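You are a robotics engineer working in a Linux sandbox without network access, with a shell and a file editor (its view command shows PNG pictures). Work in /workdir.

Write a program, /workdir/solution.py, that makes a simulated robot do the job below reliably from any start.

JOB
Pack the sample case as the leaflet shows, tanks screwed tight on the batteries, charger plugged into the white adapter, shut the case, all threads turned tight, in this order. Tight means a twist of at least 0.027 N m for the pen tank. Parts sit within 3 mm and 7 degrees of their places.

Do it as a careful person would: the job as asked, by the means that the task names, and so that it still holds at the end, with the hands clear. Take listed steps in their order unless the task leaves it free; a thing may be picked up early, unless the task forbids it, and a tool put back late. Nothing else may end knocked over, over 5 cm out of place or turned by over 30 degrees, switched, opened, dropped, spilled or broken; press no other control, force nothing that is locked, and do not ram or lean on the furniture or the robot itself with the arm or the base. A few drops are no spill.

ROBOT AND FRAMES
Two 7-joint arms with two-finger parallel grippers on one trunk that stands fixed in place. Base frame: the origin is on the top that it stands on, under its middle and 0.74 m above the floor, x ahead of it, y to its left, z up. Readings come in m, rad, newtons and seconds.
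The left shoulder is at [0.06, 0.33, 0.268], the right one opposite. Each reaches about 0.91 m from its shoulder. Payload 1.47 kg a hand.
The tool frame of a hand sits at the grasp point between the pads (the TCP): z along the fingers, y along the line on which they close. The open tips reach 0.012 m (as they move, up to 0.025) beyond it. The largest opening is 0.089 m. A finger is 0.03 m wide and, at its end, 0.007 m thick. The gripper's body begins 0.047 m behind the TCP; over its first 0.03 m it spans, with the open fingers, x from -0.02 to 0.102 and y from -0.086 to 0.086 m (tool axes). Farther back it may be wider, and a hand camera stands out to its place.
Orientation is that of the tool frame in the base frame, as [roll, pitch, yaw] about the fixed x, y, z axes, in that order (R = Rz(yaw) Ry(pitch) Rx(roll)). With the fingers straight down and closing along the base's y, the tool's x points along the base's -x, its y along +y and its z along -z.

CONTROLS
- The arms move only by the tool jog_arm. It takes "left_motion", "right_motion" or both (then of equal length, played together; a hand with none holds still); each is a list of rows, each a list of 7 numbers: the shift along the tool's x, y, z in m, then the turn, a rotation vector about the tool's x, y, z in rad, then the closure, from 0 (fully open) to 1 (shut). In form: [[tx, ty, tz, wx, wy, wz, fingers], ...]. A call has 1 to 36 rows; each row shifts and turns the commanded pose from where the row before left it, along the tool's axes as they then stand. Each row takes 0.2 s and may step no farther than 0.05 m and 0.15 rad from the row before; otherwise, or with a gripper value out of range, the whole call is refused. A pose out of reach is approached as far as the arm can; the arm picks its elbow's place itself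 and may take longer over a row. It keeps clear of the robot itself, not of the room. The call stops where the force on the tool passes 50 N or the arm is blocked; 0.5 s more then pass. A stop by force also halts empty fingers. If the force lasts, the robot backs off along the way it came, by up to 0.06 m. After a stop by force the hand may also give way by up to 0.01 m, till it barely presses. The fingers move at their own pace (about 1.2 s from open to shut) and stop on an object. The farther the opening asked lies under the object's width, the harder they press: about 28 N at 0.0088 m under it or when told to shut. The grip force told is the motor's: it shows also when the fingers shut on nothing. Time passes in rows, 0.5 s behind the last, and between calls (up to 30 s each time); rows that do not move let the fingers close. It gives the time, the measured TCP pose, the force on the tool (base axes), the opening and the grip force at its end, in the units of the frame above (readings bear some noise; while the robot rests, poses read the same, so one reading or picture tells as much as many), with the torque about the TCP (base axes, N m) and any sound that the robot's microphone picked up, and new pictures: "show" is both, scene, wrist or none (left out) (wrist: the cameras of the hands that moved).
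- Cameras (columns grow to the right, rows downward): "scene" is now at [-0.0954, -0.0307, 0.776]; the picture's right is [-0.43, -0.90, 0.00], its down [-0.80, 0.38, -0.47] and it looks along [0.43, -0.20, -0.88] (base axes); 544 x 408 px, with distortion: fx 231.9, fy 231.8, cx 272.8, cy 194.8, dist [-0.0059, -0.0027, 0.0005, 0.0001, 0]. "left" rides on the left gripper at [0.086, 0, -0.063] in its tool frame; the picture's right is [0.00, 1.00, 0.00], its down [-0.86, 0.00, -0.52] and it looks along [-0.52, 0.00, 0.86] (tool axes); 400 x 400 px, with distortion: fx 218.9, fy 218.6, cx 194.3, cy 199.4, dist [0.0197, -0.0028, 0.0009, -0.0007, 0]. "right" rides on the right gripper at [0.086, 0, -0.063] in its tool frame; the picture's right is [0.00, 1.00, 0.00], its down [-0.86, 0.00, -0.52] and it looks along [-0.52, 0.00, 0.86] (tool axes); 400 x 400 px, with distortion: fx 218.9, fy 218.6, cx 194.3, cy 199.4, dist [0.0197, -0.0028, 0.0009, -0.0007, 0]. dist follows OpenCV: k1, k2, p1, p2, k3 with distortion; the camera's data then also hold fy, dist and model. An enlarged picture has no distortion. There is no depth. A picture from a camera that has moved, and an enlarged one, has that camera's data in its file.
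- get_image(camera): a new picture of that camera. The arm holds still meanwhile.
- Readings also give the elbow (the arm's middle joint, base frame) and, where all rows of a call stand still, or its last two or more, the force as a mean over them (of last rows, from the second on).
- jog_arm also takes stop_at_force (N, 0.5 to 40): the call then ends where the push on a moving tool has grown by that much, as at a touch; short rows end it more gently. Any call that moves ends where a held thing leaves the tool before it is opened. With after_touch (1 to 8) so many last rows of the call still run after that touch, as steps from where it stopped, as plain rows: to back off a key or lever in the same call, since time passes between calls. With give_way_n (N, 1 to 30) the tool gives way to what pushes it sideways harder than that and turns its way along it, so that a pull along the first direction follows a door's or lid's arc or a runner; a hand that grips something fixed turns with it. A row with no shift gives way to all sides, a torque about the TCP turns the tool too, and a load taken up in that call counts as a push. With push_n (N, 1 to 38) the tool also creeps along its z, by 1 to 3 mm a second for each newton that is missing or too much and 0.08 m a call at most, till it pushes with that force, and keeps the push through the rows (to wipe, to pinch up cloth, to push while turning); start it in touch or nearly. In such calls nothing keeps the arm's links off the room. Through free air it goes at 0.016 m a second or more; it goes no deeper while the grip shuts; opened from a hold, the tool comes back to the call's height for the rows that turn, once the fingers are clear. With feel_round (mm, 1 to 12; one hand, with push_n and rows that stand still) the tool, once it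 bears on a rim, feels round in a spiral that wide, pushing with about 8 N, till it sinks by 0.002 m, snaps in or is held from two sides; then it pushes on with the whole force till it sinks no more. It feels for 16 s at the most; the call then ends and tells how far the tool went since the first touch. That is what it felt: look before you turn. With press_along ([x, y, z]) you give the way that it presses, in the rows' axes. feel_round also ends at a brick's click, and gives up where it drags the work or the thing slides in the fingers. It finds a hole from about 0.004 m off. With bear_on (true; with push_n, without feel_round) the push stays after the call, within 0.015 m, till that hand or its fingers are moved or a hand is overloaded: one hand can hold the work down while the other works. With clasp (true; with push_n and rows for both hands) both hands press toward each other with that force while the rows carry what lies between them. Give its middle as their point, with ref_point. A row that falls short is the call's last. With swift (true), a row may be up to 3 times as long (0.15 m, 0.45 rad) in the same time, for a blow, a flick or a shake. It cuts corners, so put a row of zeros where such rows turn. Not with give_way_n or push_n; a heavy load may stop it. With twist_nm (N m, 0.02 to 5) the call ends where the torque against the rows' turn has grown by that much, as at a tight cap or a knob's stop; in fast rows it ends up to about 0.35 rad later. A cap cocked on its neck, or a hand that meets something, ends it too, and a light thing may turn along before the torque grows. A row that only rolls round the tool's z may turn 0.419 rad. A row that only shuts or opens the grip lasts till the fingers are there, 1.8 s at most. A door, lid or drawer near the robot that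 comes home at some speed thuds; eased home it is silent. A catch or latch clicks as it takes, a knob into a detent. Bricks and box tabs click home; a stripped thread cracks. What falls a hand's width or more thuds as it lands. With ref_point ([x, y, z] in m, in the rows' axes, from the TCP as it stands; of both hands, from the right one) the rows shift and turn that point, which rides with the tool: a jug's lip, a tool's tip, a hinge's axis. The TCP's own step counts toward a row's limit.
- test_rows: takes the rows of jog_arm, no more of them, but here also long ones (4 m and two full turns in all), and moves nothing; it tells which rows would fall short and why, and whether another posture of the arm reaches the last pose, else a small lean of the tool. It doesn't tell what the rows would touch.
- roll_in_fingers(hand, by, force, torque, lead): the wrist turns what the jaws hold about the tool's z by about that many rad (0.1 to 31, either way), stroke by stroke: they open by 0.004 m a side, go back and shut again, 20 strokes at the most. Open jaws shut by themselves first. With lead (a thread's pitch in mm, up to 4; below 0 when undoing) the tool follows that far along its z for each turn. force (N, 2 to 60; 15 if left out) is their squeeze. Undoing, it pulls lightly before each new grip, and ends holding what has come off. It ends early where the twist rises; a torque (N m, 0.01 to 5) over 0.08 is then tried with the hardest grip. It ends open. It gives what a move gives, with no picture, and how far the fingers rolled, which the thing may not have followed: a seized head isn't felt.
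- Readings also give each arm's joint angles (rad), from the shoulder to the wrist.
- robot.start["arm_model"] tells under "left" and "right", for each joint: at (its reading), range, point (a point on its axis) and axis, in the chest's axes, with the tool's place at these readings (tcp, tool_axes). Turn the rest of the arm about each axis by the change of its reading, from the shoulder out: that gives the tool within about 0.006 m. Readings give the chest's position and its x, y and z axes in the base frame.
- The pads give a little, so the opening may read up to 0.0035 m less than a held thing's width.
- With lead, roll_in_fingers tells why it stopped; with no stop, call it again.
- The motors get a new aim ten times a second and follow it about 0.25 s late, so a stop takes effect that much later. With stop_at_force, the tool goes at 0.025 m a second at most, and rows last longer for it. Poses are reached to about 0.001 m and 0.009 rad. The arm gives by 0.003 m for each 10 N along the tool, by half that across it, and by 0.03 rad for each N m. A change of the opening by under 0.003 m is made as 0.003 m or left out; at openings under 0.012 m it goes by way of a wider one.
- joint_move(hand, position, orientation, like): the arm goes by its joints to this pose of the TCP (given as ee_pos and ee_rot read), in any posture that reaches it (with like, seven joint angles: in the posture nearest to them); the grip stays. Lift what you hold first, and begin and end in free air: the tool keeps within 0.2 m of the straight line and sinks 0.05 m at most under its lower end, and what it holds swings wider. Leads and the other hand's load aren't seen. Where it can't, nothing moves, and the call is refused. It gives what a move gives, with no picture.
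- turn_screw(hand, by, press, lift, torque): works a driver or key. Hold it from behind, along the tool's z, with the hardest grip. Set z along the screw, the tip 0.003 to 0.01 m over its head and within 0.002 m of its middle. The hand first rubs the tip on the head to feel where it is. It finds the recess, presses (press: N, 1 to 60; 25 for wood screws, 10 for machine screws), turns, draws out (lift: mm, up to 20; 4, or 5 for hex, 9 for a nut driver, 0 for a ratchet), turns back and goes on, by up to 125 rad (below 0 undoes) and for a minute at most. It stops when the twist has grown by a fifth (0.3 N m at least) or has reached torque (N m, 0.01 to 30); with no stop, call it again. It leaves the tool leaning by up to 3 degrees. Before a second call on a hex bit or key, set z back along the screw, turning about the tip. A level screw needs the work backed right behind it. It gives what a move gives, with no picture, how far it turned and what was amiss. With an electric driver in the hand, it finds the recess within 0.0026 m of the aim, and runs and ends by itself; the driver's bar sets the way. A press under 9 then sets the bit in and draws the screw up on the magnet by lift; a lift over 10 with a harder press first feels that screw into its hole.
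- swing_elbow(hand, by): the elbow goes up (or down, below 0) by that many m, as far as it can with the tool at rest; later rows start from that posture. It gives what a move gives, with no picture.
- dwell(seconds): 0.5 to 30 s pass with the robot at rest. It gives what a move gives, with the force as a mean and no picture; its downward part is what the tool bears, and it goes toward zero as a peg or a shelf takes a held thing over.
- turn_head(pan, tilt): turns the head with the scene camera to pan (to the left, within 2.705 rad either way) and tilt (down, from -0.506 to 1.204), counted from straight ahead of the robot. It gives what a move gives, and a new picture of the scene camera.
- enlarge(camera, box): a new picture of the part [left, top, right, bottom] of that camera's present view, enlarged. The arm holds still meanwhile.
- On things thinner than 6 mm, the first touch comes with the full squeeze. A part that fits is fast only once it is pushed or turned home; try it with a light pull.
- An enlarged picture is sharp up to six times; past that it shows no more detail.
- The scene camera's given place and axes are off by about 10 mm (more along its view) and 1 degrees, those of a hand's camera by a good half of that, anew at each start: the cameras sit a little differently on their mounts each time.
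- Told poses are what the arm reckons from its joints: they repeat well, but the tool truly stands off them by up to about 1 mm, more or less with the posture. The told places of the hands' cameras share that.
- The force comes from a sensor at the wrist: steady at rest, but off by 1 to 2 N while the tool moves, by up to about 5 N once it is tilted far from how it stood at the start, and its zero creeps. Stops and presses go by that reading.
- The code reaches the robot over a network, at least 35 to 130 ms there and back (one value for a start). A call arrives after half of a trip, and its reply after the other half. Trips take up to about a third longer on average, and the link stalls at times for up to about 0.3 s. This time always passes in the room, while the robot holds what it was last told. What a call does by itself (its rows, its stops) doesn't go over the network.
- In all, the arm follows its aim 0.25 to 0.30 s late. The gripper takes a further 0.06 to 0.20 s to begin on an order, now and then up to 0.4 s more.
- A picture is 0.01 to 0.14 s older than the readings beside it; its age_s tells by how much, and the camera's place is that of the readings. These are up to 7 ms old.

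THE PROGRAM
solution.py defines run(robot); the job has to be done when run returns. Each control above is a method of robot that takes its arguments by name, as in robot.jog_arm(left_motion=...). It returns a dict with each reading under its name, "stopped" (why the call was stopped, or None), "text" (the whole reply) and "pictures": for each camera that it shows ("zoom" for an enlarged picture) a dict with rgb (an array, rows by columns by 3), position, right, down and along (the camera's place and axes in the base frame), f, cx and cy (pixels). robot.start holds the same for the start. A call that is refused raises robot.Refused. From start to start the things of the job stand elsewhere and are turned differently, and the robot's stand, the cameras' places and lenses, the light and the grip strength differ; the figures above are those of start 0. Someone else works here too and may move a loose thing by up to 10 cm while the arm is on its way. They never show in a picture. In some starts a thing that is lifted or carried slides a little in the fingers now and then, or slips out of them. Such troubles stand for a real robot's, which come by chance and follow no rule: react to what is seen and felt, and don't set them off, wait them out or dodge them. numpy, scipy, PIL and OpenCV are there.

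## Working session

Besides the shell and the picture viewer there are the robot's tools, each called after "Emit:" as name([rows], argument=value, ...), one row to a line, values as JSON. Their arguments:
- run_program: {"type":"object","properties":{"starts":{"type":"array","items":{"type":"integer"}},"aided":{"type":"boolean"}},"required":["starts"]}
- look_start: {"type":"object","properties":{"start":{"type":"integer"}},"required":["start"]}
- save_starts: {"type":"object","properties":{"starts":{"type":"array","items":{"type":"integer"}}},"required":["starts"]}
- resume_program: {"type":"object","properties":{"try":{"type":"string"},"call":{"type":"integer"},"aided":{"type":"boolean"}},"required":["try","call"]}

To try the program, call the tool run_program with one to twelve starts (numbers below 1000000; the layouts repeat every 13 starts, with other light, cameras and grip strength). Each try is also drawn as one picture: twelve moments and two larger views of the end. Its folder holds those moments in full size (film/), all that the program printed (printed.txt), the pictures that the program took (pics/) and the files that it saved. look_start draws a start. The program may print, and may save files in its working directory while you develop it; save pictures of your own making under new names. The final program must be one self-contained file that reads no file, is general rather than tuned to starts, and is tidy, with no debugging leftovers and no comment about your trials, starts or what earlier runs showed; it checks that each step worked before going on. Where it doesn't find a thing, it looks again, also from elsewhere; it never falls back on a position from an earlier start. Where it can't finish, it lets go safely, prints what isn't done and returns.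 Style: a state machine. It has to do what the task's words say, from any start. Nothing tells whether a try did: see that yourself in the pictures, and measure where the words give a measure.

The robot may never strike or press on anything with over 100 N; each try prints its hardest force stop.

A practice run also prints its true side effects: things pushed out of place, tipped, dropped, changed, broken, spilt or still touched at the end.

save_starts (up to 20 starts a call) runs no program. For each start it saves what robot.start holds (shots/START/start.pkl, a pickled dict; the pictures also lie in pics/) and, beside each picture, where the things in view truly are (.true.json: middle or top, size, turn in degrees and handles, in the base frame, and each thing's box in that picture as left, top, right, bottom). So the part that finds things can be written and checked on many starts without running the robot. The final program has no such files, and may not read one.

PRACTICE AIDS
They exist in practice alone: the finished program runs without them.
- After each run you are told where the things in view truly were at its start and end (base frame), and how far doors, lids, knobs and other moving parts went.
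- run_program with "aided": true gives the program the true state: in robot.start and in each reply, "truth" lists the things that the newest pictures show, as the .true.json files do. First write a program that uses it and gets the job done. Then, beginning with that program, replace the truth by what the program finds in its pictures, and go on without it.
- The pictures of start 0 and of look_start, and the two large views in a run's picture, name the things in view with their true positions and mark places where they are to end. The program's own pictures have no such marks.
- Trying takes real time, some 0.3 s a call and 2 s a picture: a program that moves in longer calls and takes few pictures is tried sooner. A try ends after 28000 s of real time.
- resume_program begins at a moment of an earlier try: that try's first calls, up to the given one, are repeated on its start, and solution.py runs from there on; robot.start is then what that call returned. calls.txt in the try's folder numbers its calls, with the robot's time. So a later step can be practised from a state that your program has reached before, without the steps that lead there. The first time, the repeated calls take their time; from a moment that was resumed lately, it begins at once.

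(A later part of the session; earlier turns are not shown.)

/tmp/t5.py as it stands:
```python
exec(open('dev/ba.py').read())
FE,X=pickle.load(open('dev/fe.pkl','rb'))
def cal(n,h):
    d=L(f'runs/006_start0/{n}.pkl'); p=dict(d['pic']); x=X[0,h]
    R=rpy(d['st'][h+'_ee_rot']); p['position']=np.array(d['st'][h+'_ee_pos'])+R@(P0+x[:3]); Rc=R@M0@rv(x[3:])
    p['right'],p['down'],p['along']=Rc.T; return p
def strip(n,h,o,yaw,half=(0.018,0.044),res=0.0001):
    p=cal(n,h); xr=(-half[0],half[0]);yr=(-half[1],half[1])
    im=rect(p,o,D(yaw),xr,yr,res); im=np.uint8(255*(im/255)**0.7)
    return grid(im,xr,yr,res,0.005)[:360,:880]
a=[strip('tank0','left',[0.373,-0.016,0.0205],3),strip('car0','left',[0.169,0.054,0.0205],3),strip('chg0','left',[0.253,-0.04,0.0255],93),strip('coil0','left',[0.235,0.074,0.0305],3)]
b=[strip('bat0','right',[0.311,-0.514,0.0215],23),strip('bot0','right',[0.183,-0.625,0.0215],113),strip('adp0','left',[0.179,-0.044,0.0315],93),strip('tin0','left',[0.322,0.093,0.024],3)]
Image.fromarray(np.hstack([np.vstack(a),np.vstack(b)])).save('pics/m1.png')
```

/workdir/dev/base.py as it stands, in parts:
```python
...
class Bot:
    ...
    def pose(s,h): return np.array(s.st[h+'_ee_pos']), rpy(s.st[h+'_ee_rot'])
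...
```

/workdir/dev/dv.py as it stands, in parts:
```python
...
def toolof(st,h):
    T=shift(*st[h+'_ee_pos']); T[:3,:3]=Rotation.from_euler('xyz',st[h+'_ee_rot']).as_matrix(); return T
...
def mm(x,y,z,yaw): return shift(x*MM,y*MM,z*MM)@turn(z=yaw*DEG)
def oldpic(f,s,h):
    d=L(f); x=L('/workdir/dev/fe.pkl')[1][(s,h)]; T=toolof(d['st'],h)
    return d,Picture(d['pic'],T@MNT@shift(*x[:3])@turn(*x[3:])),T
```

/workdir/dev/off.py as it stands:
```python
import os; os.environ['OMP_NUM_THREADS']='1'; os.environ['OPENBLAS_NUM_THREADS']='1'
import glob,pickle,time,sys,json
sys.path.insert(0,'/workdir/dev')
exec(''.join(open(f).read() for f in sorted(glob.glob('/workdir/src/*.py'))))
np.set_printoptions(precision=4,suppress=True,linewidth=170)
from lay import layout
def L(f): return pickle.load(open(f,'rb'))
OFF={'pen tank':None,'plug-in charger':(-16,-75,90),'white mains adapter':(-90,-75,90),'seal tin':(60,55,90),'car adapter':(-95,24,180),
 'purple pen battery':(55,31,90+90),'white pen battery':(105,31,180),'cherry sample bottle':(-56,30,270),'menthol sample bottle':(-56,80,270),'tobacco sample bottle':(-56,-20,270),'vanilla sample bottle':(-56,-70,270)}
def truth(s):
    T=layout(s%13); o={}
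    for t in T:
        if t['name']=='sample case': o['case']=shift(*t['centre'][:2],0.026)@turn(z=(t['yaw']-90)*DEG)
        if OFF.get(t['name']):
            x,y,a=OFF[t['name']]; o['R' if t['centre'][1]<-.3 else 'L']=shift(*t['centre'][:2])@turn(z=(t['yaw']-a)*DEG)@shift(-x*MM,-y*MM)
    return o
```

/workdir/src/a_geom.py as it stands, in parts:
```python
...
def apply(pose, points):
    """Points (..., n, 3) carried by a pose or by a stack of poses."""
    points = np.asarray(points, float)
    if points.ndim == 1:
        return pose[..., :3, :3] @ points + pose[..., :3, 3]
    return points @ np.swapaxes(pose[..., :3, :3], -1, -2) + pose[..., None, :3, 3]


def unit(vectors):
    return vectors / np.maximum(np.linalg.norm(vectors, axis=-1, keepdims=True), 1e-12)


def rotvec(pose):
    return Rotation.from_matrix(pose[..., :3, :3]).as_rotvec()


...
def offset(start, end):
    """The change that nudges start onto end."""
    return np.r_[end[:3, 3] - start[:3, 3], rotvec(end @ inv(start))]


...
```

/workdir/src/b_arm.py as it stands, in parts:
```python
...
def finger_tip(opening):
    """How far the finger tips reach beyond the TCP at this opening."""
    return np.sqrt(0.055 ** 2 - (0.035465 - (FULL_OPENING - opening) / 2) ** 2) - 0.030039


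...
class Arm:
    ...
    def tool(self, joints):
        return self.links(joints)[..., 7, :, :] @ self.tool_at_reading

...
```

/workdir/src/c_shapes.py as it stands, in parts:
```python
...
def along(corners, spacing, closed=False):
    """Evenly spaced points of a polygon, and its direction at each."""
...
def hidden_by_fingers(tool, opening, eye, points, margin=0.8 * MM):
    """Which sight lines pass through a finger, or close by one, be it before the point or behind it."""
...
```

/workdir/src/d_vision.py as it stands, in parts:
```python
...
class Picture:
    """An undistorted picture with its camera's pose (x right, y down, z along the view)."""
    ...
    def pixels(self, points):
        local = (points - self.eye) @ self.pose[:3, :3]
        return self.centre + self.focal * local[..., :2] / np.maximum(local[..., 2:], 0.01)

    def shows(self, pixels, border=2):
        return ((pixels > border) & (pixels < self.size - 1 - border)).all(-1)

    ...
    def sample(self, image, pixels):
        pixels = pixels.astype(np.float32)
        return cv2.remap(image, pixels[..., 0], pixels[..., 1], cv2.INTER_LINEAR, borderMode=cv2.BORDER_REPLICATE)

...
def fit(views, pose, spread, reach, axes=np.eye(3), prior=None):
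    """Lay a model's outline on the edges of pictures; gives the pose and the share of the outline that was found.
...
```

View /workdir/pics/m1.png

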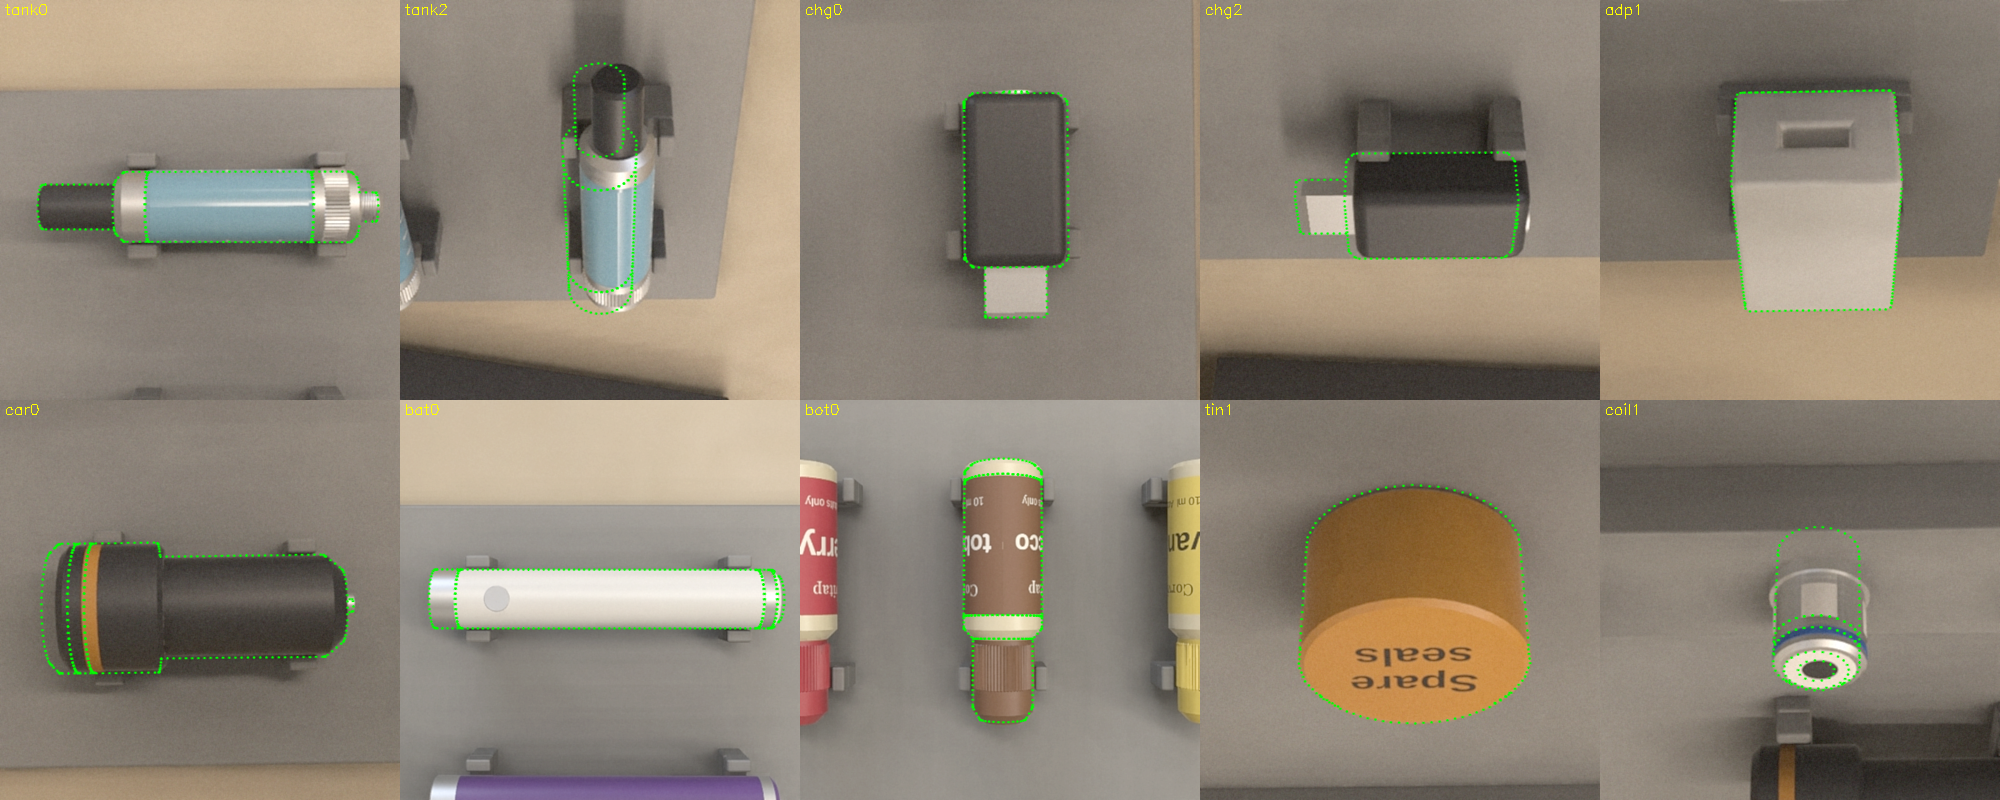

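```bash
cd /workdir && cat > src/e_models.py <<'EOF'
# ---------------------------------------------------------------- the fingers and the case as the cameras see them

# Straight edges of a finger (mm): from and to (x, y beyond the pad's face, z beyond the tip), and the way out.
FINGER_EDGES = [((16.05, 6.98, -14), (16.05, 6.98, -5), (1, 1, 0)), ((15.17, 2.8, -1.8), (15.17, 6.2, -1.8), (1, 0, 1)),
                ((-11, 0.06, -1.57), (10, 0.06, -1.57), (0, -1, 1)),
                ((-14.56, 0.06, -30), (-14.56, 0.06, -6), (-1, -1, 0)),
                ((7.99, 13.96, -27), (7.99, 13.96, -14), (1, 1, 0))]

FOAM_TOP = 0.026
HINGE_X = -0.089
BOTTLE_ROWS = (13.55, -24.45, -62.5, -100.5)
PEN_ROWS = (63.55, 31.55)
COIL_ROWS = (107.55, 81.55, 55.55)
# Openings in the foam (mm; x toward the case's front, y to its left): x0, x1, y0, y1, or x, y and radius.
POCKETS = ([(x - 7.72, x + 7.72, -113.4, 32.4) for x in PEN_ROWS]
           + [(12.5, 80.5, -66.5, -38.5), (14.35, 40.75, 88.75, 110.35), (17.05, 38.05, 50.7, 88.75),
              (3.55, 51.55, 60.55, 82.55), (-33.75, 0.3, 46.85, 68.3), (-75.25, -33.75, 41.9, 73.3),
              (-39.5, -17.5, -119.6, 34.55)]
           + [(-50.9, -7.7, y - 10.25, y + 10.25) for y in BOTTLE_ROWS]
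           + [(-71.25, -50.9, y - 8, y + 8) for y in BOTTLE_ROWS])
ROUND_POCKETS = [(63.5, y, 6.67) for y in COIL_ROWS] + [(-50.5, 100.6, 16.7)]


def finger_outline(opening):
    pieces = []
    for (start, end, out), sign in itertools.product(FINGER_EDGES, (1, -1)):
        points, tangents = along((np.array([start, end]) * MM + (0, opening / 2, finger_tip(opening))) * (1, sign, 1), MM)
        pieces.append((points, tangents, np.tile(np.multiply(out, (1, sign, 1)), (len(points), 1))))
    points, tangents, out = (np.concatenate(column) for column in zip(*pieces))

    def outline(picture, pose):
        across = unit(np.cross(tangents, points - apply(inv(pose), picture.eye)))
        keep = picture.shows(picture.pixels(apply(pose, points)))
        return points[keep], across[keep], np.sign((across * out).sum(1))[keep]
    return outline


def in_pockets(points, grown=0.0):
    """In how many of the foam's openings each point of the case lies."""
    x, y = points[..., 0] / MM, points[..., 1] / MM
    return (sum((x > x0 - grown) & (x < x1 + grown) & (y > y0 - grown) & (y < y1 + grown) for x0, x1, y0, y1 in POCKETS)
            + sum(np.hypot(x - cx, y - cy) < radius + grown for cx, cy, radius in ROUND_POCKETS))


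def pocket_rims():
    """Points on the rims of the openings, and the way from each onto the foam."""
    rims = [along(np.array([(x0, y0, 0), (x1, y0, 0), (x1, y1, 0), (x0, y1, 0)]) * MM, 2.5 * MM, True)
            for x0, x1, y0, y1 in POCKETS]
    rims += [along(np.c_[x + radius * np.cos(SIDES), y + radius * np.sin(SIDES), 0 * SIDES] * MM, 2 * MM, True)
             for x, y, radius in ROUND_POCKETS]
    points, tangents = (np.concatenate(column) for column in zip(*rims))
    out = np.cross(tangents, UP)
    keep = np.all([(in_pockets(points + MM * (out + side * tangents)) == 0)
                   & (in_pockets(points + MM * (side * tangents - out)) > 0) for side in (-1.2, 1.2)], 0)
    return points[keep], out[keep]


RIM_POINTS, RIM_OUT = pocket_rims()


def case_outline(hidden):
    def outline(picture, pose):
        placed = apply(pose, RIM_POINTS)
        keep = picture.shows(picture.pixels(placed), 3) & ~hidden(picture.eye, placed)
        return RIM_POINTS[keep], RIM_OUT[keep], np.ones(keep.sum())
    return outline


EOF
cat >> src/d_vision.py <<'EOF'
def search(score, poses, moves, keep=8):
    """The best poses by a score: the given ones are ranked, then the best are improved by ever smaller moves."""
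    mixes = np.array(list(itertools.product((0, -1, 1), repeat=len(moves)))) @ np.array(moves)
    values = np.concatenate([score(poses[k:k + 4000]) for k in range(0, len(poses), 4000)])
    poses = poses[np.argsort(-values)[:keep]]
    for size in (1, 0.5, 0.5, 0.25):
        tries = np.repeat(poses[:, None], len(mixes), 1)
        tries[..., :3, :3] = Rotation.from_rotvec(size * mixes[:, 3:]).as_matrix() @ tries[..., :3, :3]
        tries[..., :3, 3] += size * mixes[:, :3]
        values = score(tries.reshape(-1, 4, 4)).reshape(len(poses), -1)
        poses, values = tries[np.arange(len(poses)), values.argmax(1)], values.max(1)
    order = np.argsort(-values)
    return poses[order], values[order]


def lattice(pose, moves, counts):
    """The pose nudged by all whole multiples of the moves, up to counts either way."""
    mixes = np.array(list(itertools.product(*[range(-count, count + 1) for count in counts]))) @ np.array(moves)
    poses = np.tile(pose, (len(mixes), 1, 1))
    poses[:, :3, :3] = Rotation.from_rotvec(mixes[:, 3:]).as_matrix() @ pose[:3, :3]
    poses[:, :3, 3] += mixes[:, :3]
    return poses


def contrast_score(picture, points, across, brighter, width):
    """A score of poses: how far the picture gets brighter and darker across an outline as it should."""
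    grey = picture.tones.mean(2)

    def score(poses):
        inner, outer = (picture.sample(grey, picture.pixels(apply(poses, points + side * width * across)))
                        for side in (-1, 1))
        return np.clip((outer - inner) * brighter, -0.3, 0.3).mean(1) / 0.3
    return score


EOF
cat > dev/t6.py <<'EOF'
exec(open('/workdir/dev/dv.py').read())
fe=L('dev/fe.pkl')[1]; MS={}
for s in(0,3,7):
  for h in('left','right'):
    V=[]
    for n in('f0.84_0','f0_0','f0_1'):
        d=L(f'runs/008_start{s}/{h}_{n}.pkl'); V.append((Picture(d['pic'],MNT),finger_outline(d['st'][h+'_grip_width'])))
    t=time.time(); mv=np.eye(6)[:3]*0.002
    T,v=search(contrast_score(V[0][0],*V[0][1](V[0][0],np.eye(4)),1.2*MM),lattice(np.eye(4),mv,(8,8,8)),mv)
    T,q=fit(V[:1],T[0],[.01]*3+[.008]*3,.0015,prior=np.eye(4)); T1=T
    T,q=fit(V,T,[.01]*3+[.008]*3,.0015,prior=np.eye(4))
    M=inv(T)@MNT; e=inv(MNT)@M; MS[s,h]=M
    print(s,h,v[0].round(2),round(q,2),np.r_[e[:3,3],rotvec(e)]*1000,'old',fe[s,h]*1000,round(time.time()-t,2))
    o=truth(s); out=[]
    for k in range(9):
        d=L(f'runs/008_start{s}/{h}_c{k}.pkl'); tool=toolof(d['st'],h); p=Picture(d['pic'],tool@M); w=d['st'][h+'_grip_width']
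        ol=case_outline(lambda e,P:hidden_by_fingers(tool,w,e,P,.003))
        mv=np.eye(6)[[0,1,5]]*[[.002],[.002],[.02]]
        C,v=search(contrast_score(p,*ol(p,o['case']),1.5*MM),lattice(o['case'],mv,(6,6,3)),mv)
        C,q=fit([(p,ol)],C[0],[.01,.01,.002,.005,.005,.1],.002)
        out.append(np.r_[offset(o['case'],C)*1000,q,v[0]])
    out=np.array(out); print('     case mean',out.mean(0).round(2),'sd',out.std(0).round(2))
pickle.dump(MS,open('dev/ms.pkl','wb'))
EOF
python3 dev/t6.py
```

```text
0 left 0.99 0.99 [-1.1079 -1.4462  0.6878 -3.2418 -5.3603  8.5369] old [ 1.035  -1.0471  1.5053 -5.3058 -5.8011  8.8347] 0.13
     case mean [ 1.34 -0.12  0.04 -0.95 -1.39  4.22  1.    0.98] sd [0.21 0.13 0.12 1.44 0.99 0.59 0.   0.01]
0 right 1.0 0.95 [-0.6179  0.8691  4.2135 -3.8419 -0.9086 -4.357 ] old [-2.8727 -0.6274  3.2238 -4.7327 -0.6559 -4.188 ] 0.09
     case mean [ 0.81 -0.14  0.15  0.4  -0.39  4.85  1.    0.97] sd [0.15 0.14 0.13 1.11 0.94 0.74 0.01 0.03]
3 left 1.0 0.98 [-3.8986 -1.5361 -0.4995 -3.3517  6.1838  2.2446] old [ 1.5741 -3.6954  0.3517 -3.0737  4.7909  2.8236] 0.09
     case mean [ 0.83  1.09  0.03 -0.05 -0.21 -5.04  1.    0.99] sd [0.06 0.24 0.16 0.81 0.55 0.79 0.   0.01]
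3 right 0.96 0.95 [-2.8681  5.4653 -5.0784 -5.3461 -0.3975 -0.1771] old [-1.9376 -2.9545 -7.0188 -7.1444  0.4112 -0.3536] 0.1
     case mean [ 1.32  1.12  0.37  0.78 -1.99 -5.73  1.    0.98] sd [0.26 0.17 0.16 1.44 1.3  0.76 0.   0.02]
7 left 0.99 0.95 [  3.2715  -3.5178 -14.7393   1.7573  -0.8936  -8.9816] old [ 10.751    3.287  -10.6241   0.5923  -1.0184  -9.3405] 0.09
     case mean [ 1.16  0.37  0.65 -0.16 -1.43  3.87  1.    0.98] sd [0.41 0.3  0.29 0.98 0.94 1.01 0.   0.02]
7 right 1.0 0.91 [-1.4324  1.9725 -0.5198 -5.6436 -5.6792 -4.4499] old [-1.2913 -1.4827 -1.2908 -7.579  -5.202  -4.7112] 0.09
     case mean [ 1.4   0.29  0.48  0.34 -1.73  2.83  1.    0.97] sd [0.28 0.28 0.18 1.68 0.86 1.07 0.   0.02]
```

```bash
cd /workdir && python3 - <<'EOF'
s=open('dev/dv.py').read()
s=s[:s.index('def oldpic')]+'''def oldpic(f,s,h):
    d=L(f); T=toolof(d['st'],h)
    return d,Picture(d['pic'],T@L('/workdir/dev/ms.pkl')[s,h]),T
'''
open('dev/dv.py','w').write(s)
EOF
cat > dev/t7.py <<'EOF'
exec(open('/workdir/dev/dv.py').read())
xs=np.arange(100,-100,-.2); ys=np.arange(135,-135,-.2); P=np.stack([*np.meshgrid(xs,ys,indexing='ij'),np.zeros((len(xs),len(ys)))],-1)*MM
S=[]
for s in(0,3,7):
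  o=truth(s)
  for h in('left','right'):
    for k in(0,1,3,6,8):
        d,p,tool=oldpic(f'runs/008_start{s}/{h}_c{k}.pkl',s,h); w=d['st'][h+'_grip_width']
        C,q=fit([(p,case_outline(lambda e,P:hidden_by_fingers(tool,w,e,P,.003)))],o['case'],[.01,.01,.002,.005,.005,.1],.003)
        W=apply(C,P); u=p.pixels(W); im=p.sample(p.tones,u); ok=p.shows(u)&~hidden_by_fingers(tool,w,p.eye,W[::10,::10].reshape(-1,3),.004).reshape(W[::10,::10].shape[:2]).repeat(10,0).repeat(10,1)
        im-=np.median(im[ok],0); im[~ok]=np.nan; S.append(im.astype(np.float16))
M=np.nanmean(np.array(S),0).astype(np.float32); im=np.nan_to_num(np.clip(np.exp(M)*150,0,255)).astype(np.uint8); Image.fromarray(im).save('pics/m1.png')
def edges(v,c):
    g=np.linalg.norm(np.gradient(np.exp(v),axis=0),axis=1); k=[i for i in range(3,len(g)-3) if g[i]==np.nanmax(g[i-3:i+4]) and g[i]>.025]
    return [(round(c[i],1),round(float(np.exp(v[min(i+4,len(v)-1)].mean())),2)) for i in k]
for y in(13.5,-24,-62,-100,-117,60): j=np.argmin(abs(ys-y)); print('y',y,*[f'{a}:{b}' for a,b in edges(M[:,j-5:j+5].mean(1),xs)])
for x in(63,31,-79,5): j=np.argmin(abs(xs-x)); print('x',x,*[f'{a}:{b}' for a,b in edges(M[j-5:j+5].mean(0),ys)])
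EOF
python3 dev/t7.py 2>/dev/null; python3 dev/t5.py
```

```text
y 13.5 96.6:0.85 86.2:0.62 84.6:1.2 71.2:0.78 55.8:1.15 39.4:0.82 23.8:1.08 -7.8:0.74 -43.4:0.74 -71.2:0.9 -73.8:0.69 -83.6:0.83 -85.8:0.54
y -24 96.6:0.87 94.8:0.75 84.4:1.23 71.2:0.82 60.2:0.76 55.8:1.18 39.2:0.86 23.8:1.1 -7.6:0.83 -43.8:0.85 -71.2:0.98 -73.4:1.15 -85.2:0.68
y -62 96.4:0.88 94.8:0.75 86.2:0.64 84.4:1.25 80.6:0.6 72.8:0.89 12.6:1.1 -7.6:0.84 -29.2:0.94 -33.4:0.84 -47.2:0.83 -71.4:1.04 -73.4:0.87 -83.2:0.9 -85.4:0.75 -89.2:1.33 -92.2:0.76 -98.0:0.48
y -100 96.6:0.86 95.0:0.71 87.4:0.72 86.2:0.64 84.4:1.27 71.4:0.85 60.0:0.72 55.8:1.21 39.2:0.82 23.8:1.16 -7.8:0.86 -42.0:0.85 -71.2:0.97 -74.0:0.68 -91.6:0.76 -93.2:0.59
y -117 95.0:0.73 89.4:0.62 87.4:0.73 86.4:0.66 84.4:1.29 70.4:1.79 56.2:1.3 38.4:0.91 24.2:1.19 -17.6:0.64 -39.6:1.11 -79.4:1.14 -84.0:0.97 -85.2:0.86 -92.8:0.63
y 60 95.4:0.85 86.2:0.63 84.6:1.2 68.6:0.67 58.4:1.09 51.4:0.95 38.0:0.8 17.0:0.88 3.6:1.06 0.4:0.78 -75.4:0.96 -85.4:0.64 -88.4:0.9 -92.0:0.51
x 63 124.2:0.66 121.6:1.13 114.2:0.61 101.0:1.13 88.2:0.61 74.8:1.15 62.2:0.61 49.0:1.12 32.4:0.69 -113.4:1.37 -122.2:0.75 -125.2:1.03
x 31 124.4:0.58 121.6:1.04 110.4:0.66 50.8:1.07 32.4:0.66 -113.4:1.1 -114.8:0.86 -121.4:0.99 -122.6:0.65 -125.2:1.09
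x -79 124.2:0.57 121.4:0.92 101.0:1.02 24.6:0.65 2.6:0.96 -13.4:1.11 -35.6:1.07 -51.4:0.77 -73.6:1.02 -89.6:0.66 -111.8:1.08 -122.4:0.64 -125.0:0.99
x 5 124.2:0.53 121.6:1.0 82.6:0.6 60.6:1.04 -122.4:0.61 -125.2:1.1
tank joint [ 0.3048 -0.017  -0.0712 -0.2015 19.1042  2.4431] 0.49 0.05
    single [-0.04  0.56  1.74] [-1.9 -2.8 -0.4] 0.68
    single [-0.09  0.5   2.74] [-1.1  0.2  0.8] 0.73
    single [ 0.18 -1.13 -4.02] [ 2.  -4.  -0.1] 0.66
chg joint [ 0.3226 -0.6332 -0.3406  0.1491  6.4688 -7.7968] 0.53 0.03
    single [-0.23 -0.15  2.81] [2.3 2.7 0.3] 0.67
    single [-0.06  0.09  4.37] [0.1 1.8 0.5] 0.73
    single [0.08 0.3  0.55] [ 4.7 -0.5  0.8] 0.63
adp joint [ 0.189  -0.4384  0.1944  0.1537  0.9776  0.7765] 0.88 0.03
    single [ 0.07  0.1  -0.35] [-0.2 -0.5 -0.1] 0.97
    single [-0.02  0.13 -0.69] [ 0.  -0.5  0. ] 0.97
    single [ 0.03 -0.12 -0.19] [-0.8  0.   0. ] 0.85
car joint [  0.0585  -0.4458  -0.2122   0.4016 150.0737  -7.7364] 0.51 0.06
    single [-0.58  0.02  3.1 ] [-0.5 -0.   0.4] 0.74
    single [-0.2   0.23  3.7 ] [-0.2 -2.9  0.4] 0.85
    single [-0.17 -0.14  1.71] [ 0.6 -6.9  0. ] 0.7
bat joint [-0.8698  0.6499  0.2936 -0.1445 -9.0534 12.5742] 0.53 0.04
    single [ 0.13 -0.46 -1.79] [ 2.7 -5.  -0.3] 0.73
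    single [ 0.36 -0.   -1.73] [ 2.2 -5.4  0.2] 0.68
    single [-0.06 -0.16  1.15] [ 0.3 -1.6 -0.2] 0.85
bot joint [  0.82     0.7811   0.6948   0.0195 -13.4287  -0.2115] 0.44 0.05
    single [-0.49  0.04  2.18] [-0.2  0.4  0.4] 0.65
    single [ 0.    0.01 -0.21] [-0.4 -0.9  0.3] 0.75
    single [-0.02  0.03  2.9 ] [0.6 1.4 0.9] 0.6
tin joint [ 0.0778 -0.1643  0.5188  0.1513 -1.4995 -1.1448] 0.78 0.02
    single [-0.13 -0.15 -1.4 ] [ 0.7 -0.8 -0.2] 1.0
    single [-0.01 -0.05 -0.56] [-0.1 -0.   0.2] 0.9
coil joint [ -0.899   -0.4194   0.3074   0.4919  42.0559 -63.4861] 0.37 0.02
    single [ 0.42 -0.16  4.12] [-0.8 -0.4  0.1] 0.66
    single [-0.17 -0.    0.81] [ 1.  -0.1 -0.8] 0.36
```

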